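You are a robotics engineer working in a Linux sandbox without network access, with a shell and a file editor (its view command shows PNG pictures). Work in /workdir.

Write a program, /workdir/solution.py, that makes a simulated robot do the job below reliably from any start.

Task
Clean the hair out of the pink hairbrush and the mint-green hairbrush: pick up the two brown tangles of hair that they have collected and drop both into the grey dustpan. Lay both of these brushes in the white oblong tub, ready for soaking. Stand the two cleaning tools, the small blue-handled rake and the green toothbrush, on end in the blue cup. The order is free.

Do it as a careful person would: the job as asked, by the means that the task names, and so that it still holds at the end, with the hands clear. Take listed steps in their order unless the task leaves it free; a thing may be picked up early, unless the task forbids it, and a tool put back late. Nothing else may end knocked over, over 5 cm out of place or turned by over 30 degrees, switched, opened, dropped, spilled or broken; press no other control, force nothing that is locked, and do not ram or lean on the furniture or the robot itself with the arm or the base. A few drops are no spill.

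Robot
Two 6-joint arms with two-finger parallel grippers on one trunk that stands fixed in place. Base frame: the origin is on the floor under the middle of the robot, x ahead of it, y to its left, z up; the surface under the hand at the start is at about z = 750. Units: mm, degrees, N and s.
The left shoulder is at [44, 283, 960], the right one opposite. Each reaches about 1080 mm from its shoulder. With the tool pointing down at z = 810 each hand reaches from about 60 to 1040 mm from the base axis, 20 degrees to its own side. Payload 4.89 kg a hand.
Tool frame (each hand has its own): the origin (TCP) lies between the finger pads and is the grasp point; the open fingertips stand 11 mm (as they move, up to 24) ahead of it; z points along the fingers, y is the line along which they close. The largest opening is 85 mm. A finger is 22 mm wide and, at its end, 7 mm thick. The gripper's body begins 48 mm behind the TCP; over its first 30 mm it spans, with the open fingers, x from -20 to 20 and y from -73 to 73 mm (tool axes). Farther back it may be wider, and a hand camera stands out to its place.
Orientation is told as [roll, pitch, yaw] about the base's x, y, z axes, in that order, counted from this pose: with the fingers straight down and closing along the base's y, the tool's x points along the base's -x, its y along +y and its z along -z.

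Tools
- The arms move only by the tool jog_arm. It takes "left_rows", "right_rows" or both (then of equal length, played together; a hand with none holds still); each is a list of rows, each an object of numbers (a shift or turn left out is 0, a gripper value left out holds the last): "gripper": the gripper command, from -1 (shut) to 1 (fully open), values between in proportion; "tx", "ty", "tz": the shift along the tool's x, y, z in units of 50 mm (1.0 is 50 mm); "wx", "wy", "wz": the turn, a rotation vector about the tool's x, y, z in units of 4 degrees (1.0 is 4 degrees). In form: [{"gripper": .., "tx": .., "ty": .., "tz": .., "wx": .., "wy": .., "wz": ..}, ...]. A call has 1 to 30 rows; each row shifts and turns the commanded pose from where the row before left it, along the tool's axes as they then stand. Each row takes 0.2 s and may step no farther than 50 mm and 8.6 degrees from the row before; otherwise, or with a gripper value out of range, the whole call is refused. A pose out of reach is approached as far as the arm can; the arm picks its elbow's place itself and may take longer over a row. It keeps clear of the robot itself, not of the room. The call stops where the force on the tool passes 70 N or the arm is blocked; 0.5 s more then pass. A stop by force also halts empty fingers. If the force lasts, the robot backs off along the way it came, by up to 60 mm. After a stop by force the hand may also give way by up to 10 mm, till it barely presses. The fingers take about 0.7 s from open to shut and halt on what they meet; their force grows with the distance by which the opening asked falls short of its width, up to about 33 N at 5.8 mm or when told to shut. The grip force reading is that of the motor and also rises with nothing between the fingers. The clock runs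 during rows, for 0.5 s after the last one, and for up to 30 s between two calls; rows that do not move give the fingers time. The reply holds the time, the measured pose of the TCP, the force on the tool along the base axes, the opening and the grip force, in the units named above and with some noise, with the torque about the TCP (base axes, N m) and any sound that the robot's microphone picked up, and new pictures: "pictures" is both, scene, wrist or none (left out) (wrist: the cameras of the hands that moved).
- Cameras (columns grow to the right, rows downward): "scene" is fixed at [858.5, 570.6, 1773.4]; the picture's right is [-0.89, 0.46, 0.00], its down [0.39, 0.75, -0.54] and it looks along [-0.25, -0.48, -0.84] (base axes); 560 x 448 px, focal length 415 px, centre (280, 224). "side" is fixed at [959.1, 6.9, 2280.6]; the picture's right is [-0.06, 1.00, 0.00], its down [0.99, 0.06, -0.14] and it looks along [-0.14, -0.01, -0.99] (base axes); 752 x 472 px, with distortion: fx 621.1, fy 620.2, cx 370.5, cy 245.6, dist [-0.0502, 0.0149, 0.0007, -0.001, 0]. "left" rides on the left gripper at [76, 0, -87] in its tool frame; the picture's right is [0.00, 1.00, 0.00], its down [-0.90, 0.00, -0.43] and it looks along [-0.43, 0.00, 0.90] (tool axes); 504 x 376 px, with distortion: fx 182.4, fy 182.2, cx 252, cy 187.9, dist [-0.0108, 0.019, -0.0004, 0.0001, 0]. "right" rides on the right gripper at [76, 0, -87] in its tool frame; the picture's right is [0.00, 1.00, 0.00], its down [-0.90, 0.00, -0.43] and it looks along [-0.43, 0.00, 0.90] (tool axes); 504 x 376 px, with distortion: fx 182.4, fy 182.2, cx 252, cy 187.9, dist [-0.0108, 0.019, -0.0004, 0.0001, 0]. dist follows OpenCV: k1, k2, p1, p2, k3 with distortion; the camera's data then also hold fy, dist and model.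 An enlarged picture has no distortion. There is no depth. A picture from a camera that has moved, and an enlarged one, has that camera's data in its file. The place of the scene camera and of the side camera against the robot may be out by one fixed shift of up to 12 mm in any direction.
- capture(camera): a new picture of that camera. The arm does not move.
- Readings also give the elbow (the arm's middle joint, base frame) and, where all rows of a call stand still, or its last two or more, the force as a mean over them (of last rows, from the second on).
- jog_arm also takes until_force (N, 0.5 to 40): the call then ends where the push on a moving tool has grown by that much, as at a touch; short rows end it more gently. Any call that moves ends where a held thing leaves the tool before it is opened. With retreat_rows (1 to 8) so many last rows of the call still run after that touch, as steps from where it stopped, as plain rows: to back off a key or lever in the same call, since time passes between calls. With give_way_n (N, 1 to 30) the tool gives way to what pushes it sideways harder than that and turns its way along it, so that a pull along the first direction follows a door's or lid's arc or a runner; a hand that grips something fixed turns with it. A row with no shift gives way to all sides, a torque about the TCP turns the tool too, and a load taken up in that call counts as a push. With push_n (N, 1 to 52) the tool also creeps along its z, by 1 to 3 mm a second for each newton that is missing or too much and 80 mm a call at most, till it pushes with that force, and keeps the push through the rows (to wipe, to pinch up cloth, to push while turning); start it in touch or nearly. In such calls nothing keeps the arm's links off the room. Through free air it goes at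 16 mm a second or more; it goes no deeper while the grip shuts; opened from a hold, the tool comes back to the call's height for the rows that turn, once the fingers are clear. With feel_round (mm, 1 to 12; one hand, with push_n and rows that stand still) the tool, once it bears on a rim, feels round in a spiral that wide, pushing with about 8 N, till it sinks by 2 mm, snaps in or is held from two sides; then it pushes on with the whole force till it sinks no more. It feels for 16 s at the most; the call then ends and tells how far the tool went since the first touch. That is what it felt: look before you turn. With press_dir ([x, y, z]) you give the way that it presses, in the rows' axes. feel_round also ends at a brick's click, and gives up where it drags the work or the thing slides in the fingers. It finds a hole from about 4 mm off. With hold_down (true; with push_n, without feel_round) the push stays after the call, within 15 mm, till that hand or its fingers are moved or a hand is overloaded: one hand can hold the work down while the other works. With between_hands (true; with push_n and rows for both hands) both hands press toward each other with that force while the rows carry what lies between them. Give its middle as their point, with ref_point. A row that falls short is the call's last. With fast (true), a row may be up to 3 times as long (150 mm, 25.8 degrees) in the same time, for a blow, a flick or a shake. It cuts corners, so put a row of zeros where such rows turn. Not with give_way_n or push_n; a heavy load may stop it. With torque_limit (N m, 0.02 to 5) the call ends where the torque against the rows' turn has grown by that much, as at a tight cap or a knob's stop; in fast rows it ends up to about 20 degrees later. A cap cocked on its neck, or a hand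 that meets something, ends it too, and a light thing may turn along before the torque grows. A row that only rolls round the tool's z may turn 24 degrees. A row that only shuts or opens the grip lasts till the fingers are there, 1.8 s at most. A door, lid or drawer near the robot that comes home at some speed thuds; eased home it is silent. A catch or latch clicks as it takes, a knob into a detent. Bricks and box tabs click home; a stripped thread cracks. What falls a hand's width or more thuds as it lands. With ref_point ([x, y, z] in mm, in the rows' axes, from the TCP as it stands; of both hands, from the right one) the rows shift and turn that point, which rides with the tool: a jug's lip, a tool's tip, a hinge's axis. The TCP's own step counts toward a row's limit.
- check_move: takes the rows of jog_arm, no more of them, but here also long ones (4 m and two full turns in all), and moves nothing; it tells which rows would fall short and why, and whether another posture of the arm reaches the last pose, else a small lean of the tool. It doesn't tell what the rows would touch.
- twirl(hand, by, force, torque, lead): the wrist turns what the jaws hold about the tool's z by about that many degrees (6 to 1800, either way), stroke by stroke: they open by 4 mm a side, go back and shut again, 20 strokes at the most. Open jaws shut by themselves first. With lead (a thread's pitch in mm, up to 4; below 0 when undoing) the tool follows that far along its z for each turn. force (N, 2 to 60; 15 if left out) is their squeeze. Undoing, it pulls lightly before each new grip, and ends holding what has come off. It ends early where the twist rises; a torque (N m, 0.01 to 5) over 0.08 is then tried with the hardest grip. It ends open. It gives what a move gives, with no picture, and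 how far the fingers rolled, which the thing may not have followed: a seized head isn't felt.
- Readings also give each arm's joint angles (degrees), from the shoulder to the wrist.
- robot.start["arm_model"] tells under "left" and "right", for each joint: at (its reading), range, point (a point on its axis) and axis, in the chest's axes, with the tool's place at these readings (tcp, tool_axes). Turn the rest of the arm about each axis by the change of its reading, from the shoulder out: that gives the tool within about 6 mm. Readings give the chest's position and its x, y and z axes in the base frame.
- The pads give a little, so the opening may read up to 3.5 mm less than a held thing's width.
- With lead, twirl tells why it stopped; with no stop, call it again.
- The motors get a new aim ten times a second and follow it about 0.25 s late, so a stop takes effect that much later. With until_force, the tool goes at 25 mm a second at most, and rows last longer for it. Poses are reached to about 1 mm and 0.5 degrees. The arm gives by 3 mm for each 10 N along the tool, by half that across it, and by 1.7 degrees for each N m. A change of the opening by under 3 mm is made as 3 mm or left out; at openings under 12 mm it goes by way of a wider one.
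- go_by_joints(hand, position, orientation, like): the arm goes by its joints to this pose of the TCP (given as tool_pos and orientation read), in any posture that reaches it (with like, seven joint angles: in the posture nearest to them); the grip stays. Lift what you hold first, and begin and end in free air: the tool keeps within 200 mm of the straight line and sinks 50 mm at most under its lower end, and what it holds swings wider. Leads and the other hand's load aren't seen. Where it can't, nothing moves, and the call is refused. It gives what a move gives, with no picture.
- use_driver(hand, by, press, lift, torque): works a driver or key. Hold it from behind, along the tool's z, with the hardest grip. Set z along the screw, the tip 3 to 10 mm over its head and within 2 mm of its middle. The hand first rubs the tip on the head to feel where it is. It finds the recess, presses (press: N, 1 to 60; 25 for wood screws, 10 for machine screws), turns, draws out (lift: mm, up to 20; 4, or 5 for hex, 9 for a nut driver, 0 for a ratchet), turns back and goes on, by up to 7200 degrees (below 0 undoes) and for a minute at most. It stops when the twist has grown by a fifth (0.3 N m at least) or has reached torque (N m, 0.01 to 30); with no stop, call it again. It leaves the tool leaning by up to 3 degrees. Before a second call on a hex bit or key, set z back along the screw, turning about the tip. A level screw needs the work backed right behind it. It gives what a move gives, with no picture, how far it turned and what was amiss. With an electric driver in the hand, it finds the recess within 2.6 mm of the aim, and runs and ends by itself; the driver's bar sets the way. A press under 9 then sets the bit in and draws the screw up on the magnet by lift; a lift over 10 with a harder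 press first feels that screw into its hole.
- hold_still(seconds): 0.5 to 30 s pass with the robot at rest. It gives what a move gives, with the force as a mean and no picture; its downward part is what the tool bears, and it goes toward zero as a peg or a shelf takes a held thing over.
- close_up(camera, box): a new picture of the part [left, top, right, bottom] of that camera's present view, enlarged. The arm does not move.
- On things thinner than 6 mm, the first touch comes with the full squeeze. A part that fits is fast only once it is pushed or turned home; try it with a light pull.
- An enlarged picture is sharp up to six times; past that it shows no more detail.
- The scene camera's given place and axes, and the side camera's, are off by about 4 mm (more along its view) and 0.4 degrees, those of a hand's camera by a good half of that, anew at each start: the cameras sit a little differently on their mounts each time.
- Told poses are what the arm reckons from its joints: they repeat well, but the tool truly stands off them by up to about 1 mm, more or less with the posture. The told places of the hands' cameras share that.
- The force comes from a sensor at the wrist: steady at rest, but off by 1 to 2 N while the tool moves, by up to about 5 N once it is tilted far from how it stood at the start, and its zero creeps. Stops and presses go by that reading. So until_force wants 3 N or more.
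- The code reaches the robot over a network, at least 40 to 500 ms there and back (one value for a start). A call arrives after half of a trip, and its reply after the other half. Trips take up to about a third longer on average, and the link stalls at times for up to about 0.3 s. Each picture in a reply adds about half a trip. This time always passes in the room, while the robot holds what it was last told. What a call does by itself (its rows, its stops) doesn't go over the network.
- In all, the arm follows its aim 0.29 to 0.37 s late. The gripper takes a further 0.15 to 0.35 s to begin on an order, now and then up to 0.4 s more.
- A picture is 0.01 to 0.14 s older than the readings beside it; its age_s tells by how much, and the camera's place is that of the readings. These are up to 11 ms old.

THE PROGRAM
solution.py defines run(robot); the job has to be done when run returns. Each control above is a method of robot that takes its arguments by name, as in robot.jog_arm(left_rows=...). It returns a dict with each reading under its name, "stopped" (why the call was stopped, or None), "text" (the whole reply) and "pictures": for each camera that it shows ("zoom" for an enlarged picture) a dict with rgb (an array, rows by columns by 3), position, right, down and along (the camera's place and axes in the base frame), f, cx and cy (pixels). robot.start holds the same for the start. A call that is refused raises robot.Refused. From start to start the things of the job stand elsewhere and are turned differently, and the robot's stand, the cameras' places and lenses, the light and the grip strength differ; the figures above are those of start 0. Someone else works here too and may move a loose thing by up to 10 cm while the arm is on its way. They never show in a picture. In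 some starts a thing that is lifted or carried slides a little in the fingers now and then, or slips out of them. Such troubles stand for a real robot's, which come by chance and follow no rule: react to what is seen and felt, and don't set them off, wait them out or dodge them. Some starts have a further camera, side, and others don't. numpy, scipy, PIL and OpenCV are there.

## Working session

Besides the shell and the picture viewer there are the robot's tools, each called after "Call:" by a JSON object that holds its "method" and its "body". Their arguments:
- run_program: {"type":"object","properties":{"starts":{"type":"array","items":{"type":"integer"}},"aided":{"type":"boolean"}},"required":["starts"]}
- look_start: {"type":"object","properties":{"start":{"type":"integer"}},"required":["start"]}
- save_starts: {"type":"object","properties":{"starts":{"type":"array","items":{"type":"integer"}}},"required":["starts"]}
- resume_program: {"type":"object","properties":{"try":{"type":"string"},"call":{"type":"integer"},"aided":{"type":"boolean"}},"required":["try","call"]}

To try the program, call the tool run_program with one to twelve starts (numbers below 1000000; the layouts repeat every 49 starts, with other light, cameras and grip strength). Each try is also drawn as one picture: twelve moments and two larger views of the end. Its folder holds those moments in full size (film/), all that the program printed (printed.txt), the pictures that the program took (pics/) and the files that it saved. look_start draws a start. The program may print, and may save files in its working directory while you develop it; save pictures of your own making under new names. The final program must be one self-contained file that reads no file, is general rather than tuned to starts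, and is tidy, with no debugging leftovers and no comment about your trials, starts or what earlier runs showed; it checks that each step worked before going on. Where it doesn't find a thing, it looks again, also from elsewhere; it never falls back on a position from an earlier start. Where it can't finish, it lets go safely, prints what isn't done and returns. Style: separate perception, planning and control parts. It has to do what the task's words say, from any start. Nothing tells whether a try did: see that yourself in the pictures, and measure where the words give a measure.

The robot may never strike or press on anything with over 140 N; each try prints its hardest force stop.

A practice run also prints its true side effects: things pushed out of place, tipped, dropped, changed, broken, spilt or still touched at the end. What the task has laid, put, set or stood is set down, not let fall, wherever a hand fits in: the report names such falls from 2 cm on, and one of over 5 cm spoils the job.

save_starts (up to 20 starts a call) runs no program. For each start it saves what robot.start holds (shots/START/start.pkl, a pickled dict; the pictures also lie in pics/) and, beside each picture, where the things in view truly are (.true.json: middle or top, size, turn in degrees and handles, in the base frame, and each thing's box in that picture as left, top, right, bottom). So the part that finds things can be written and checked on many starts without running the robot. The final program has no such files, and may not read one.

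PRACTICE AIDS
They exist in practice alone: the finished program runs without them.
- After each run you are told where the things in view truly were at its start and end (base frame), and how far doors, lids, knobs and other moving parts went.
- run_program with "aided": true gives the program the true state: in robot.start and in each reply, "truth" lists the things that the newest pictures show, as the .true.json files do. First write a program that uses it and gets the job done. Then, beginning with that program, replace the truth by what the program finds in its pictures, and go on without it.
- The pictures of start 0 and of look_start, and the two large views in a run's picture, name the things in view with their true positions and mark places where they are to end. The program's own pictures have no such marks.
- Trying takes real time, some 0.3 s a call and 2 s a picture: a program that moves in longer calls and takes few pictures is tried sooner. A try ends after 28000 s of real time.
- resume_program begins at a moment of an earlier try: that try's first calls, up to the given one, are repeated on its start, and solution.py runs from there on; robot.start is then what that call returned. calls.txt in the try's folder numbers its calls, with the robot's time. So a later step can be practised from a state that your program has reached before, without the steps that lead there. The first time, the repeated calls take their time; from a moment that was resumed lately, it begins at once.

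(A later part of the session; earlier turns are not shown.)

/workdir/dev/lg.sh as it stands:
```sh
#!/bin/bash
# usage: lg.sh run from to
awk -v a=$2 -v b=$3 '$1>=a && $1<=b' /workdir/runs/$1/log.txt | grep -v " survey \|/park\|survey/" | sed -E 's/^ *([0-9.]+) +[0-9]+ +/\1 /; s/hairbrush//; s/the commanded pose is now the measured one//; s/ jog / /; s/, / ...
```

Call:
{"method": "run_program", "body": {"starts": [247,251,254,257,259,262,263,266,269,271,274,276], "aided": true}}

```text
start 247: the program ran to its end; ended at 331 s after 150 calls; force stops 0; side effects: none; picture: runs/026_start247/film.png
truly, at the start (base frame, mm): round hair tangle middle [860.0, -234.0, 781.0]; dustpan middle [418.0, -332.0, 782.0], turned 1.0 degrees; long hair tangle middle [808.0, -54.0, 794.0]; pink hairbrush middle [770.0, -256.0, 764.0], turned 12.0 degrees; soaking tub top [480.0, -43.0, 753.0], turned -29.0 degrees; mint hairbrush middle [834.0, -73.0, 764.0], turned 156.0 degrees; brush-cleaning rake middle [505.0, 271.0, 757.0], turned -96.0 degrees; plastic cup middle [774.0, -378.0, 800.0], turned -80.0 degrees; old toothbrush middle [348.0, 204.0, 758.0], turned 34.0 degrees; soaking tub middle [480.0, -43.0, 787.0], turned -29.0 degrees
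truly, at the end (base frame, mm): round hair tangle middle [459.0, -374.0, 759.0]; dustpan middle [418.0, -332.0, 782.0], turned 1.0 degrees; long hair tangle middle [453.0, -294.0, 759.0]; pink hairbrush middle [500.0, -10.0, 768.0], turned -29.0 degrees; soaking tub top [480.0, -43.0, 753.0], turned -29.0 degrees; mint hairbrush middle [464.0, -71.0, 768.0], turned -29.0 degrees; brush-cleaning rake middle [782.0, -385.0, 811.0], turned 141.0 degrees; plastic cup middle [774.0, -378.0, 800.0], turned -80.0 degrees; old toothbrush middle [781.0, -382.0, 844.0], turned -41.0 degrees
truly, parts that move: top right table drawer slides from 0 (shut) to 344 (open) mm: 0 at the start, 0 to 0 on the way, 0 at the end; middle right table drawer slides from 0 (shut) to 344 (open) mm: 0 at the start, 0 to 0 on the way, 0 at the end; spray bottle trigger turns from 0 (shut) to 20 (open) degrees: -0 at the start, -0 to -0 on the way, -0 at the end; centre table drawer slides from 0 (shut) to 344 (open) mm: 0 at the start, 0 to 0 on the way, 0 at the end; top left table drawer slides from 0 (shut) to 344 (open) mm: 0 at the start, 0 to 0 on the way, 0 at the end
The job is done.

start 251: the program ran to its end; ended at 386 s after 179 calls; force stops 0; side effects: none; picture: runs/026_start251/film.png
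truly, at the start (base frame, mm): round hair tangle middle [777.0, -176.0, 781.0]; dustpan middle [529.0, -1.0, 782.0], turned 82.0 degrees; long hair tangle middle [976.0, 203.0, 794.0]; pink hairbrush middle [848.0, -117.0, 764.0], turned -141.0 degrees; soaking tub top [704.0, 422.0, 753.0], turned -1.0 degrees; mint hairbrush middle [981.0, 235.0, 764.0], turned -87.0 degrees; brush-cleaning rake middle [610.0, 273.0, 757.0], turned 17.0 degrees; plastic cup middle [876.0, -262.0, 800.0], turned -171.0 degrees; old toothbrush middle [472.0, 358.0, 758.0], turned -161.0 degrees; soaking tub middle [704.0, 422.0, 787.0], turned -1.0 degrees
truly, at the end (base frame, mm): round hair tangle middle [583.0, 37.0, 759.0]; dustpan middle [529.0, -1.0, 782.0], turned 82.0 degrees; long hair tangle middle [476.0, 47.0, 759.0]; pink hairbrush middle [706.0, 456.0, 768.0], turned -1.0 degrees; soaking tub top [704.0, 422.0, 753.0], turned -1.0 degrees; mint hairbrush middle [704.0, 384.0, 768.0], turned -3.0 degrees; brush-cleaning rake middle [887.0, -263.0, 811.0], turned -178.0 degrees; plastic cup middle [876.0, -262.0, 800.0], turned -171.0 degrees; old toothbrush middle [884.0, -265.0, 844.0], turned 0.0 degrees
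truly, parts that move: top right table drawer slides from 0 (shut) to 344 (open) mm: 0 at the start, 0 to 0 on the way, 0 at the end; centre table drawer slides from 0 (shut) to 344 (open) mm: 0 at the start, 0 to 0 on the way, 0 at the end
The job is done.

start 254: the program ran to its end; ended at 489 s after 231 calls; force stops 0; side effects: none; picture: runs/026_start254/film.png
truly, at the start (base frame, mm): round hair tangle middle [919.0, -112.0, 781.0]; dustpan middle [580.0, -12.0, 782.0], turned -90.0 degrees; long hair tangle middle [1044.0, 139.0, 794.0]; pink hairbrush middle [840.0, -161.0, 764.0], turned 30.0 degrees; soaking tub top [755.0, 318.0, 753.0], turned -1.0 degrees; mint hairbrush middle [1023.0, 114.0, 764.0], turned 60.0 degrees; brush-cleaning rake middle [521.0, 318.0, 757.0], turned -92.0 degrees; plastic cup middle [824.0, -313.0, 800.0], turned 161.0 degrees; old toothbrush middle [444.0, 267.0, 758.0], turned -90.0 degrees
truly, at the end (base frame, mm): round hair tangle middle [537.0, -59.0, 761.0]; dustpan middle [580.0, -12.0, 782.0], turned -90.0 degrees; long hair tangle middle [632.0, -53.0, 759.0]; pink hairbrush middle [758.0, 356.0, 768.0], turned -3.0 degrees; soaking tub top [755.0, 318.0, 753.0], turned -1.0 degrees; mint hairbrush middle [753.0, 282.0, 768.0], turned -2.0 degrees; brush-cleaning rake middle [833.0, -321.0, 812.0], turned 136.0 degrees; plastic cup middle [824.0, -313.0, 800.0], turned 161.0 degrees; old toothbrush middle [844.0, -307.0, 841.0], turned -12.0 degrees
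truly, parts that move: top right table drawer slides from 0 (shut) to 344 (open) mm: 0 at the start, 0 to 0 on the way, 0 at the end; centre table drawer slides from 0 (shut) to 344 (open) mm: 0 at the start, 0 to 0 on the way, 0 at the end
pink hairbrush: it is not in the fingers
pink hairbrush: it is not in the fingers
The job is done.

start 257: the program ran to its end; ended at 720 s after 371 calls; force stops 0; side effects: toothbrush on the floor; picture: runs/026_start257/film.png
truly, at the start (base frame, mm): round hair tangle middle [679.0, -143.0, 781.0]; dustpan middle [480.0, -12.0, 782.0], turned -90.0 degrees; long hair tangle middle [885.0, 47.0, 794.0]; pink hairbrush middle [769.0, -163.0, 764.0], turned 167.0 degrees; soaking tub top [801.0, 389.0, 753.0], turned 9.0 degrees; mint hairbrush middle [910.0, 26.0, 764.0], turned 151.0 degrees; brush-cleaning rake middle [399.0, 309.0, 757.0], turned 110.0 degrees; plastic cup middle [589.0, -302.0, 800.0], turned -160.0 degrees; old toothbrush middle [325.0, 54.0, 758.0], turned -85.0 degrees; soaking tub middle [801.0, 389.0, 787.0], turned 9.0 degrees
truly, at the end (base frame, mm): round hair tangle middle [436.0, -50.0, 759.0]; dustpan middle [480.0, -12.0, 782.0], turned -90.0 degrees; long hair tangle middle [532.0, -44.0, 759.0]; pink hairbrush middle [806.0, 355.0, 768.0], turned 11.0 degrees; soaking tub top [801.0, 389.0, 753.0], turned 9.0 degrees; mint hairbrush middle [796.0, 426.0, 768.0], turned 9.0 degrees; brush-cleaning rake middle [599.0, -311.0, 812.0], turned 140.0 degrees; plastic cup middle [589.0, -302.0, 800.0], turned -160.0 degrees; old toothbrush middle [146.0, 323.0, 8.0], turned 123.0 degrees
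truly, parts that move: top right table drawer slides from 0 (shut) to 344 (open) mm: 0 at the start, 0 to 0 on the way, 0 at the end; middle right table drawer slides from 0 (shut) to 344 (open) mm: 0 at the start, 0 to 0 on the way, 0 at the end; hair dryer switch slides from 0 (shut) to 24 (open) mm: -0 at the start, -0 to -0 on the way, -0 at the end; spray bottle trigger turns from 0 (shut) to 20 (open) degrees: -0 at the start, -0 to -0 on the way, -0 at the end
toothbrush: it is not in the fingers
toothbrush: it is not in the fingers
toothbrush: the toothbrush was not found
toothbrush: the toothbrush was not found
toothbrush: the toothbrush was not found
toothbrush: the toothbrush was not found
toothbrush: the toothbrush was not found
Not done: toothbrush

start 259: the program ran to its end; ended at 779 s after 332 calls; force stops 0; side effects: none; picture: runs/026_start259/film.png
truly, at the start (base frame, mm): round hair tangle middle [992.0, -120.0, 781.0]; dustpan middle [619.0, -114.0, 782.0], turned 87.0 degrees; long hair tangle middle [926.0, 101.0, 794.0]; pink hairbrush middle [1080.0, -93.0, 764.0], turned -164.0 degrees; soaking tub top [899.0, 504.0, 753.0], turned -76.0 degrees; mint hairbrush middle [925.0, 133.0, 764.0], turned -78.0 degrees; brush-cleaning rake middle [549.0, 367.0, 757.0], turned -72.0 degrees; plastic cup middle [957.0, -235.0, 800.0], turned 71.0 degrees; old toothbrush middle [685.0, 205.0, 758.0], turned -165.0 degrees
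truly, at the end (base frame, mm): round hair tangle middle [584.0, -66.0, 759.0]; dustpan middle [619.0, -114.0, 782.0], turned 87.0 degrees; long hair tangle middle [655.0, -67.0, 759.0]; pink hairbrush middle [842.0, 502.0, 773.0], turned 105.0 degrees; soaking tub top [898.0, 504.0, 753.0], turned -75.0 degrees; mint hairbrush middle [935.0, 508.0, 768.0], turned 101.0 degrees; brush-cleaning rake middle [970.0, -235.0, 812.0], turned 179.0 degrees; plastic cup middle [957.0, -235.0, 800.0], turned 71.0 degrees; old toothbrush middle [966.0, -238.0, 846.0], turned -5.0 degrees
truly, parts that move: centre table drawer slides from 0 (shut) to 344 (open) mm: 0 at the start, 0 to 0 on the way, 0 at the end; top right table drawer slides from 0 (shut) to 344 (open) mm: 0 at the start, 0 to 0 on the way, 0 at the end; hair dryer switch slides from 0 (shut) to 24 (open) mm: -0 at the start, -0 to -0 on the way, -0 at the end
pink hairbrush: it is not in the fingers
pink hairbrush: the pink hairbrush was not found
pink hairbrush: the pink hairbrush was not found
pink hairbrush: the pink hairbrush was not found
pink hairbrush: the pink hairbrush was not found
pink hairbrush: the pink hairbrush was not found
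pink hairbrush: the pink hairbrush was not found
Not done: pink hairbrush

start 262: the program ran to its end; ended at 428 s after 187 calls; force stops 0; side effects: none; picture: runs/026_start262/film.png
truly, at the start (base frame, mm): round hair tangle middle [947.0, 22.0, 781.0]; dustpan middle [430.0, -62.0, 782.0], turned -90.0 degrees; long hair tangle middle [779.0, -74.0, 794.0]; pink hairbrush middle [949.0, -70.0, 764.0], turned 90.0 degrees; soaking tub top [753.0, 155.0, 753.0], turned 82.0 degrees; mint hairbrush middle [748.0, -70.0, 764.0], turned 5.0 degrees; brush-cleaning rake middle [346.0, 221.0, 757.0], turned -3.0 degrees; plastic cup middle [734.0, -262.0, 800.0], turned 98.0 degrees; old toothbrush middle [495.0, 251.0, 758.0], turned -47.0 degrees; soaking tub middle [753.0, 155.0, 787.0], turned 82.0 degrees
truly, at the end (base frame, mm): round hair tangle middle [385.0, -101.0, 759.0]; dustpan middle [430.0, -62.0, 782.0], turned -90.0 degrees; long hair tangle middle [483.0, -101.0, 761.0]; pink hairbrush middle [790.0, 150.0, 768.0], turned 82.0 degrees; soaking tub top [753.0, 155.0, 753.0], turned 82.0 degrees; mint hairbrush middle [717.0, 160.0, 768.0], turned -99.0 degrees; brush-cleaning rake middle [745.0, -261.0, 812.0], turned -179.0 degrees; plastic cup middle [734.0, -262.0, 800.0], turned 98.0 degrees; old toothbrush middle [742.0, -265.0, 845.0], turned -1.0 degrees
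truly, parts that move: centre table drawer slides from 0 (shut) to 344 (open) mm: 0 at the start, 0 to 0 on the way, 0 at the end; top right table drawer slides from 0 (shut) to 344 (open) mm: 0 at the start, 0 to 0 on the way, 0 at the end
The job is done.

start 263: the program ran to its end; ended at 379 s after 185 calls; force stops 0; side effects: none; picture: runs/026_start263/film.png
truly, at the start (base frame, mm): round hair tangle middle [793.0, -269.0, 781.0]; dustpan middle [614.0, -253.0, 782.0], turned 92.0 degrees; long hair tangle middle [838.0, 66.0, 794.0]; pink hairbrush middle [859.0, -334.0, 764.0], turned 135.0 degrees; soaking tub top [937.0, 230.0, 753.0], turned -177.0 degrees; mint hairbrush middle [868.0, 55.0, 764.0], turned 170.0 degrees; brush-cleaning rake middle [596.0, 334.0, 757.0], turned -44.0 degrees; plastic cup middle [1118.0, -319.0, 800.0], turned 80.0 degrees; old toothbrush middle [500.0, 156.0, 758.0], turned -89.0 degrees; soaking tub middle [937.0, 230.0, 787.0], turned -177.0 degrees
truly, at the end (base frame, mm): round hair tangle middle [666.0, -207.0, 760.0]; dustpan middle [614.0, -253.0, 782.0], turned 92.0 degrees; long hair tangle middle [556.0, -214.0, 759.0]; pink hairbrush middle [942.0, 264.0, 768.0], turned 3.0 degrees; soaking tub top [937.0, 230.0, 753.0], turned -177.0 degrees; mint hairbrush middle [939.0, 193.0, 768.0], turned -177.0 degrees; brush-cleaning rake middle [1132.0, -318.0, 813.0], turned -176.0 degrees; plastic cup middle [1118.0, -319.0, 800.0], turned 80.0 degrees; old toothbrush middle [1127.0, -318.0, 846.0], turned 4.0 degrees
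truly, parts that move: top right table drawer slides from 0 (shut) to 344 (open) mm: 0 at the start, 0 to 0 on the way, 0 at the end; centre table drawer slides from 0 (shut) to 344 (open) mm: 0 at the start, 0 to 0 on the way, 0 at the end; middle right table drawer slides from 0 (shut) to 344 (open) mm: 0 at the start, 0 to 0 on the way, 0 at the end
The job is done.

start 266: the program ran to its end; ended at 393 s after 196 calls; force stops 0; side effects: none; picture: runs/026_start266/film.png
truly, at the start (base frame, mm): round hair tangle middle [683.0, -275.0, 781.0]; dustpan middle [418.0, -238.0, 782.0], turned 98.0 degrees; long hair tangle middle [666.0, 145.0, 794.0]; pink hairbrush middle [677.0, -367.0, 764.0], turned 85.0 degrees; soaking tub top [742.0, 264.0, 753.0], turned -1.0 degrees; mint hairbrush middle [696.0, 138.0, 764.0], turned 178.0 degrees; brush-cleaning rake middle [526.0, 264.0, 757.0], turned 139.0 degrees; plastic cup middle [906.0, -218.0, 800.0], turned -7.0 degrees; old toothbrush middle [335.0, 267.0, 758.0], turned 0.0 degrees; soaking tub middle [742.0, 264.0, 787.0], turned -1.0 degrees
truly, at the end (base frame, mm): round hair tangle middle [372.0, -206.0, 759.0]; dustpan middle [418.0, -238.0, 782.0], turned 98.0 degrees; long hair tangle middle [445.0, -186.0, 759.0]; pink hairbrush middle [742.0, 308.0, 768.0], turned -1.0 degrees; soaking tub top [742.0, 264.0, 753.0], turned -1.0 degrees; mint hairbrush middle [741.0, 231.0, 768.0], turned -2.0 degrees; brush-cleaning rake middle [916.0, -218.0, 811.0], turned 177.0 degrees; plastic cup middle [906.0, -218.0, 800.0], turned -7.0 degrees; old toothbrush middle [914.0, -218.0, 844.0], turned 3.0 degrees
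truly, parts that move: centre table drawer slides from 0 (shut) to 344 (open) mm: 0 at the start, 0 to 0 on the way, 0 at the end
toothbrush: it is not in the fingers
The job is done.

start 269: the program ran to its end; ended at 331 s after 151 calls; force stops 0; side effects: none; picture: runs/026_start269/film.png
truly, at the start (base frame, mm): round hair tangle middle [735.0, -165.0, 781.0]; dustpan middle [477.0, -161.0, 782.0], turned 91.0 degrees; long hair tangle middle [969.0, 22.0, 794.0]; pink hairbrush middle [693.0, -82.0, 764.0], turned -64.0 degrees; soaking tub top [680.0, 405.0, 753.0], turned 167.0 degrees; mint hairbrush middle [940.0, 32.0, 764.0], turned -7.0 degrees; brush-cleaning rake middle [520.0, 229.0, 757.0], turned 4.0 degrees; plastic cup middle [834.0, -283.0, 800.0], turned -77.0 degrees; old toothbrush middle [419.0, 104.0, 758.0], turned -37.0 degrees; soaking tub middle [680.0, 405.0, 787.0], turned 167.0 degrees
truly, at the end (base frame, mm): round hair tangle middle [432.0, -117.0, 759.0]; dustpan middle [477.0, -161.0, 782.0], turned 91.0 degrees; long hair tangle middle [525.0, -115.0, 760.0]; pink hairbrush middle [682.0, 439.0, 768.0], turned -14.0 degrees; soaking tub top [673.0, 404.0, 753.0], turned 167.0 degrees; mint hairbrush middle [676.0, 370.0, 768.0], turned -12.0 degrees; brush-cleaning rake middle [844.0, -282.0, 811.0], turned -176.0 degrees; plastic cup middle [834.0, -283.0, 800.0], turned -77.0 degrees; old toothbrush middle [842.0, -283.0, 844.0], turned -2.0 degrees
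truly, parts that move: top right table drawer slides from 0 (shut) to 344 (open) mm: 0 at the start, 0 to 0 on the way, 0 at the end; centre table drawer slides from 0 (shut) to 344 (open) mm: 0 at the start, 0 to 0 on the way, 0 at the end; middle right table drawer slides from 0 (shut) to 344 (open) mm: 0 at the start, 0 to 0 on the way, 0 at the end; top left table drawer slides from 0 (shut) to 344 (open) mm: 0 at the start, 0 to 0 on the way, 0 at the end
The job is done.

start 271: the program ran to its end; ended at 557 s after 244 calls; force stops 0; side effects: none; picture: runs/026_start271/film.png
truly, at the start (base frame, mm): round hair tangle middle [977.0, -126.0, 781.0]; dustpan middle [608.0, 27.0, 782.0], turned 1.0 degrees; long hair tangle middle [929.0, 62.0, 794.0]; pink hairbrush middle [1059.0, -168.0, 764.0], turned 152.0 degrees; soaking tub top [880.0, 350.0, 753.0], turned 81.0 degrees; mint hairbrush middle [959.0, 75.0, 764.0], turned -147.0 degrees; brush-cleaning rake middle [680.0, 236.0, 757.0], turned 40.0 degrees; plastic cup middle [674.0, -203.0, 800.0], turned 77.0 degrees; old toothbrush middle [515.0, 470.0, 758.0], turned -144.0 degrees; soaking tub middle [880.0, 350.0, 787.0], turned 81.0 degrees
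truly, at the end (base frame, mm): round hair tangle middle [648.0, -16.0, 759.0]; dustpan middle [608.0, 27.0, 782.0], turned 1.0 degrees; long hair tangle middle [635.0, 72.0, 759.0]; pink hairbrush middle [852.0, 356.0, 768.0], turned 79.0 degrees; soaking tub top [880.0, 350.0, 753.0], turned 81.0 degrees; mint hairbrush middle [917.0, 345.0, 768.0], turned 81.0 degrees; brush-cleaning rake middle [684.0, -211.0, 812.0], turned 137.0 degrees; plastic cup middle [674.0, -203.0, 800.0], turned 77.0 degrees; old toothbrush middle [682.0, -208.0, 846.0], turned -43.0 degrees
truly, parts that move: top right table drawer slides from 0 (shut) to 344 (open) mm: 0 at the start, 0 to 0 on the way, 0 at the end
hair tangle: it is no longer where it was
The job is done.

start 274: the program ran to its end; ended at 341 s after 152 calls; force stops 0; side effects: none; picture: runs/026_start274/film.png
truly, at the start (base frame, mm): round hair tangle middle [746.0, -191.0, 781.0]; dustpan middle [447.0, -280.0, 782.0], turned -179.0 degrees; long hair tangle middle [963.0, -38.0, 794.0]; pink hairbrush middle [838.0, -181.0, 764.0], turned -175.0 degrees; soaking tub top [763.0, 313.0, 753.0], turned -64.0 degrees; mint hairbrush middle [932.0, -47.0, 764.0], turned 26.0 degrees; brush-cleaning rake middle [373.0, 338.0, 757.0], turned 95.0 degrees; plastic cup middle [715.0, -420.0, 800.0], turned 134.0 degrees; old toothbrush middle [568.0, -4.0, 758.0], turned 69.0 degrees; soaking tub middle [763.0, 313.0, 787.0], turned -64.0 degrees
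truly, at the end (base frame, mm): round hair tangle middle [407.0, -333.0, 759.0]; dustpan middle [447.0, -280.0, 782.0], turned -179.0 degrees; long hair tangle middle [392.0, -226.0, 759.0]; pink hairbrush middle [731.0, 295.0, 768.0], turned -64.0 degrees; soaking tub top [763.0, 313.0, 753.0], turned -64.0 degrees; mint hairbrush middle [795.0, 332.0, 768.0], turned 118.0 degrees; brush-cleaning rake middle [725.0, -422.0, 811.0], turned 176.0 degrees; plastic cup middle [715.0, -420.0, 800.0], turned 134.0 degrees; old toothbrush middle [722.0, -440.0, 841.0], turned -36.0 degrees
truly, parts that move: top right table drawer slides from 0 (shut) to 344 (open) mm: 0 at the start, 0 to 0 on the way, 0 at the end; centre table drawer slides from 0 (shut) to 344 (open) mm: 0 at the start, 0 to 0 on the way, 0 at the end; top left table drawer slides from 0 (shut) to 344 (open) mm: 0 at the start, 0 to 0 on the way, 0 at the end
The job is done.

start 276: the program ran to its end; ended at 397 s after 182 calls; force stops 0; side effects: none; picture: runs/026_start276/film.png
truly, at the start (base frame, mm): round hair tangle middle [863.0, -221.0, 781.0]; dustpan middle [504.0, -228.0, 782.0], turned 88.0 degrees; long hair tangle middle [1017.0, -8.0, 794.0]; pink hairbrush middle [779.0, -183.0, 764.0], turned -25.0 degrees; soaking tub top [818.0, 175.0, 753.0], turned -94.0 degrees; mint hairbrush middle [1010.0, -37.0, 764.0], turned 88.0 degrees; brush-cleaning rake middle [508.0, 331.0, 757.0], turned -56.0 degrees; plastic cup middle [951.0, -356.0, 800.0], turned -135.0 degrees; old toothbrush middle [329.0, -5.0, 758.0], turned 85.0 degrees; soaking tub middle [818.0, 175.0, 787.0], turned -94.0 degrees
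truly, at the end (base frame, mm): round hair tangle middle [538.0, -194.0, 759.0]; dustpan middle [504.0, -228.0, 782.0], turned 88.0 degrees; long hair tangle middle [446.0, -177.0, 759.0]; pink hairbrush middle [789.0, 178.0, 768.0], turned -94.0 degrees; soaking tub top [818.0, 175.0, 753.0], turned -94.0 degrees; mint hairbrush middle [860.0, 180.0, 768.0], turned 84.0 degrees; brush-cleaning rake middle [963.0, -358.0, 812.0], turned 172.0 degrees; plastic cup middle [951.0, -356.0, 800.0], turned -135.0 degrees; old toothbrush middle [960.0, -353.0, 845.0], turned 4.0 degrees
truly, parts that move: centre table drawer slides from 0 (shut) to 344 (open) mm: 0 at the start, 0 to 0 on the way, 0 at the end; top right table drawer slides from 0 (shut) to 344 (open) mm: 0 at the start, 0 to 0 on the way, 0 at the end
The job is done.
```

```bash
cd /workdir/dev; grep -n "PRINT" ../runs/026_start257/log.txt | head -3; ./lg.sh 026_start257 265 420 200 | grep -v "locate \(tub\|dust\|mint\|pink\|rake\)\|tangles"
```

```text
171: 257.8  598 PRINT toothbrush: it is not in the fingers
211: 322.4  755 PRINT toothbrush: it is not in the fingers
268: 390.5  973 PRINT toothbrush: the toothbrush was not found
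270.0 locate cup [ 588. -300.  750.] 5 score 1.01 err -1.3 2.0 0.0
270.0 locate toothbrush [324.  61. 750.] 99 score 0.86 err 1.5 -0.3 -0.5
294.1 locate toothbrush [324.  59. 750.] 99 score 0.94 err -0.4 -0.4 -0.2
294.1 propped toothbrush [325.  58. 750.] 99 pitch 0 score 0.94 err -0.7 -0.6 -0.0
310.1 #145 l 14 pick_up [321.4 77.1 878.9] [0 0 -81] w 85.1 F [0.5 0.2 -0.1] 
313.9 #146 capture left pick_up shot 54
313.9 locate toothbrush [325.  57. 750.] 98 score 0.93 err -2.0 -0.9 -0.7
313.9 #147 l 5 pick_up/hover [323.3 75.2 798.8] [0 0 -81] w 34.7 F [0.4 -0.2 0.5] 
316.3 #148 capture left pick_up shot 55
316.3 #149 l 6 pick_up/feel [322.2 74.9 773.3] [0 0 -82] w 34.7 F [0.3 -0.1 0.4] 
319.0 #150 l 1 pick_up [323.0 75.2 774.3] [0 0 -82] w 14.3 F [1.8 0.5 2.9] 
320.5 #151 l 7 pick_up/withdraw [321.8 74.8 870.4] [0 0 -82] w 0.0 F [0.5 0.1 -0.3] stopped in row 7 (left hand): the held thing left the tool; 
322.4 PRINT toothbrush: it is not in the fingers
322.4 #152 l 1 let_go_safely/withdraw [322.8 75.4 879.0] [0 0 -82] w 0.0 F [0.2 -0.2 -0.4]  ('heard' 'thud thud')
326.4 TRUTH old toothbrush ([146.0 323.0 8.0] 123.0 11)
333.8 locate cup [ 588. -300.  750.] 4 score 0.97 err -0.8 2.0 0.0
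333.8 locate toothbrush [1043. -259.  750.] 90 score 0.30 err 976.5 435.1 147.0
333.8 locate toothbrush [ 639. -117.  750.] 89 score 0.29 err 637.2 173.7 146.2
333.8 locate toothbrush [1048.  192.  750.] 89 score 0.29 err 600.7 685.1 146.0
333.8 locate toothbrush [ 636. -137.  750.] 94 score 0.32 err 652.6 161.1 150.7
333.8 locate toothbrush [1044. -270.  750.] -90 score 0.30 err 986.7 429.8 -32.8
356.9 locate toothbrush [604. -64. 750.] 90 score 0.27 err 574.3 173.8 147.5
356.9 propped toothbrush [604. -65. 751.] 90 pitch 0 score 0.27 err 574.8 173.4 147.3
373.8 locate toothbrush [ 361. -101.  750.] -92 score 0.30 err 472.6 -50.7 -35.0
373.8 propped toothbrush [470. 130. 796.] 95 pitch -9 score 0.22 err 338.5 166.4 151.8
390.5 locate cup [ 589. -302.  750.] 11 score 1.03 err -0.4 0.1 -0.0
390.5 standing {'rake': 141}
390.5 PRINT toothbrush: the toothbrush was not found
400.7 locate cup [ 587. -301.  750.] 2 score 1.00 err -1.7 1.0 0.0
400.7 locate toothbrush [1044. -330.  750.] 91 score 0.30 err 1036.6 397.9 147.6
400.7 locate toothbrush [1044. -330.  750.] 91 score 0.30 err 1036.6 397.9 147.6
400.7 locate toothbrush [ 638. -451.  750.] -91 score 0.31 err 917.0 -8.6 -34.0
400.7 locate toothbrush [641. 448. 750.] 91 score 0.29 err 164.3 483.3 148.0
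400.7 locate toothbrush [1046.  141.  750.] -91 score 0.30 err 643.2 655.5 -33.6
```

```bash
cd /workdir/dev; grep -n "PRINT" ../runs/026_start259/log.txt | head -3; grep "pink\|shot\|left the" ../runs/026_start259/log.txt | awk '$1>200 && $1<340' | sed 's/  */ /g' | cut -c1-170; grep -B3 -A3 "PRINT" ../runs/026_start2{54,66}/log.txt | sed 's/  */ /g; s/.*log.txt//' | cut -c1-170
```

```text
137: 216.0  538 PRINT pink hairbrush: it is not in the fingers
184: 285.0  698 PRINT pink hairbrush: the pink hairbrush was not found
292: 460.8 1120 PRINT pink hairbrush: the pink hairbrush was not found
 200.5 506 #87 capture left put_down/home_in shot 28
 200.5 506 TRUTH pink hairbrush ([806.0, 506.0, 943.0], 105.0, 4)
 204.8 515 #89 capture left put_down/home_in shot 29
 204.8 515 TRUTH pink hairbrush ([897.0, 510.0, 876.0], 105.0, 6)
 204.8 516 SLID pink hairbrush [ 2.6 2.5 -0.1] pitch 0.4 tilt true 6 fit 5
 209.2 525 #92 capture left put_down/home_in shot 30
 209.2 525 TRUTH pink hairbrush ([799.0, 510.0, 933.0], 104.0, 8)
 209.2 525 SLID pink hairbrush [3.7 0.3 0.8] pitch -2.4 tilt true 8 fit 4
 212.2 531 #94 capture left put_down/home_in shot 31
 212.2 531 TRUTH pink hairbrush ([898.0, 507.0, 872.0], 104.0, 9)
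 212.2 538 #95 jog l 20 put_down/feel [898.0, 496.6, 841.0] [12, 42, 112] w 0.0 F [0.3, 0.7, 2.4] stopped in row 11 (left hand): the held thing left the tool; the command
 216.0 538 PRINT pink hairbrush: it is not in the fingers
 222.9 547 #98 close_up left survey shot 32
 222.9 547 TRUTH pink hairbrush ([842.0, 502.0, 773.0], 105.0, 66)
 225.6 551 #100 close_up left survey shot 33
 229.1 555 #102 close_up right survey shot 34
 231.8 559 #104 close_up right survey shot 35
 231.8 571 locate pink hairbrush [776. -97. 750.] -90 score 0.31 err -561.4 219.0 165.4
 231.8 575 locate pink hairbrush [937. 511. 750.] 100 score 0.29 err -15.9 -94.3 -5.0
 231.8 576 locate pink hairbrush [490. 19. 750.] 90 score 0.28 err -375.1 465.0 -15.4
 231.8 577 locate pink hairbrush [596. -64. 750.] 176 score 0.29 err -482.7 384.3 70.8
 231.8 578 locate pink hairbrush [ 776. -107. 750.] -89 score 0.30 err -571.2 221.6 166.1
 250.7 595 #107 capture right survey/search shot 36
 250.7 597 #108 close_up right survey/search shot 37
 252.9 600 #110 capture right survey/search shot 38
 252.9 602 #111 close_up right survey/search shot 39
 255.3 605 #113 capture right survey/search shot 40
 255.3 606 #114 close_up right survey/search shot 41
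 255.3 609 locate pink hairbrush [776. -88. 750.] -89 score 0.26 err -552.4 216.2 166.2
 255.3 644 propped pink hairbrush [778. -79. 738.] -87 pitch 3 score 0.27 err -544.7 211.9 167.5
 279.2 666 #117 capture left survey/search shot 42
 279.2 667 #118 close_up left survey/search shot 43
 282.4 671 #120 capture left survey/search shot 44
 282.4 672 #121 close_up left survey/search shot 45
 285.0 675 #123 capture left survey/search shot 46
 285.0 676 #124 close_up left survey/search shot 47
 285.0 678 locate pink hairbrush [835. 498. 750.] 101 score 0.39 err -2.4 7.4 -4.2
 285.0 697 propped pink hairbrush [833. 499. 767.] 101 pitch 3 score 0.41 err -0.1 9.6 -3.8
 285.0 698 PRINT pink hairbrush: the pink hairbrush was not found
 302.7 729 #126 close_up left survey shot 48
 305.4 735 #128 close_up left survey shot 49
 308.2 745 #130 close_up right survey shot 50
 310.9 753 #132 close_up right survey shot 51
 310.9 762 locate pink hairbrush [940. 501. 750.] 99 score 0.28 err -26.1 -94.5 -6.3
 310.9 766 locate pink hairbrush [940. 501. 750.] 99 score 0.28 err -26.1 -94.5 -6.3
 310.9 767 locate pink hairbrush [490. 18. 750.] 89 score 0.24 err -376.9 465.2 -16.2
 310.9 768 locate pink hairbrush [599. -66. 750.] 179 score 0.25 err -485.8 381.8 73.7
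 310.9 769 locate pink hairbrush [ 779. -454. 750.] -87 score 0.28 err -906.5 308.5 167.6
 333.6 807 #135 capture left survey/search shot 52
 333.6 810 #136 close_up left survey/search shot 53
 335.8 816 #138 capture left survey/search shot 54
 335.8 819 #139 close_up left survey/search shot 55
 339.1 826 #141 capture left survey/search shot 56
 339.1 828 #142 close_up left survey/search shot 57
 339.1 829 locate pink hairbrush [834. 497. 750.] 102 score 0.41 err -2.9 9.1 -2.8
 339.1 839 propped pink hairbrush [845. 501. 758.] 107 pitch 7 score 0.41 err -1.3 -2.3 2.1
- 195.6 499 #90 jog l 6 pick_up/feel [830.9, -168.5, 781.1] [-10, -10, 29] w 44.1 F [-0.1, 0.0, 0.7] 
- 198.4 503 #91 jog l 1 pick_up [831.8, -168.7, 787.2] [-10, -10, 28] w 0.0 F [-0.3, 0.1, 8.2] 
- 200.8 505 #92 jog l 7 pick_up/withdraw [824.1, -162.4, 821.8] [-10, -10, 28] w 0.0 F [0.5, -0.8, -0.6] stopped in row 4 (left hand): the held thing left the tool; the c
: 202.0 505 PRINT pink hairbrush: it is not in the fingers
- 202.0 507 #93 jog l 5 let_go_safely/withdraw [816.6, -160.1, 885.0] [-10, -10, 28] w 0.0 F [0.0, -0.2, -1.7] 
- 203.9 513 #94 jog l 14 survey [758.6, 360.0, 1222.8] [0, -14, 0] w 84.6 F [-0.1, -0.3, -0.2] 
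- 207.5 514 #95 close_up left survey shot 30
--
- 261.7 613 #117 jog l 6 pick_up/feel [832.2, -173.9, 780.8] [-10, -10, 26] w 44.9 F [-0.3, 0.5, 0.3] 
- 264.6 615 #118 jog l 1 pick_up [832.6, -174.2, 787.5] [-11, -10, 26] w 0.0 F [-1.4, 0.9, 9.3] 
- 266.2 617 #119 jog l 7 pick_up/withdraw [827.0, -168.3, 823.1] [-10, -10, 27] w 0.0 F [0.4, 0.2, -1.4] stopped in row 4 (left hand): the held thing left the tool; the c
: 267.8 617 PRINT pink hairbrush: it is not in the fingers
- 267.8 621 #120 jog l 5 let_go_safely/withdraw [818.6, -165.3, 884.4] [-10, -10, 27] w 0.0 F [0.1, -0.4, -0.4] 
- 269.6 624 #121 jog l 12 survey [761.5, 241.3, 1220.9] [0, -14, 0] w 85.0 F [-0.6, -0.6, -0.4] 
- 272.9 625 #122 close_up left survey shot 42
--
- 484.9 1153 #230 close_up right survey/search shot 92
- 484.9 1153 locate cup [ 825. -313. 750.] 6 score 0.80 err 0.7 0.3 -0.0
- 484.9 1158 #231 jog r 12 park [400.8, -639.9, 1171.0] [0, 0, 0] w 85.0 F [-0.3, 0.1, 0.8] 
: 489.1 1158 PRINT The job is done.
--
- 273.3 646 #140 jog r 6 pick_up/feel [349.3, 266.8, 775.9] [0, 28, -1] w 31.9 F [-0.1, -1.0, 1.7] 
- 275.9 648 #141 jog r 1 pick_up [349.5, 267.1, 776.6] [0, 28, -1] w 10.7 F [0.5, 1.0, 3.1] 
- 277.4 652 #142 jog r 7 pick_up/withdraw [374.7, 266.8, 875.4] [0, 28, 0] w 0.0 F [0.8, -0.6, 0.3] stopped in row 7 (right hand): the held thing left the tool; the comma
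: 279.4 652 PRINT toothbrush: it is not in the fingers
- 279.4 653 #143 jog r 1 let_go_safely/withdraw [374.7, 266.9, 876.5] [0, 28, 0] w 0.0 F [1.0, -0.6, 0.2] 
- 280.4 656 #144 jog r 13 survey [468.9, -171.5, 1222.3] [0, 1, 0] w 85.3 F [0.4, 0.2, 0.5] 
- 283.7 658 #145 close_up right survey shot 50
--
- 374.8 881 tangles [([369, -205, 760], 'dustpan'), ([446, -186, 760], 'dustpan')] true [[372, -206, 759], [445, -186, 759]]
- 374.8 906 #195 jog l 11 park [398.8, 640.1, 1167.2] [0, 0, 0] w 85.3 F [0.2, -0.4, 0.1] 
- 389.6 914 #196 jog r 11 park [399.3, -640.2, 1170.3] [0, 0, 0] w 85.3 F [0.8, -0.1, -0.1] 
: 392.6 914 PRINT The job is done.
```

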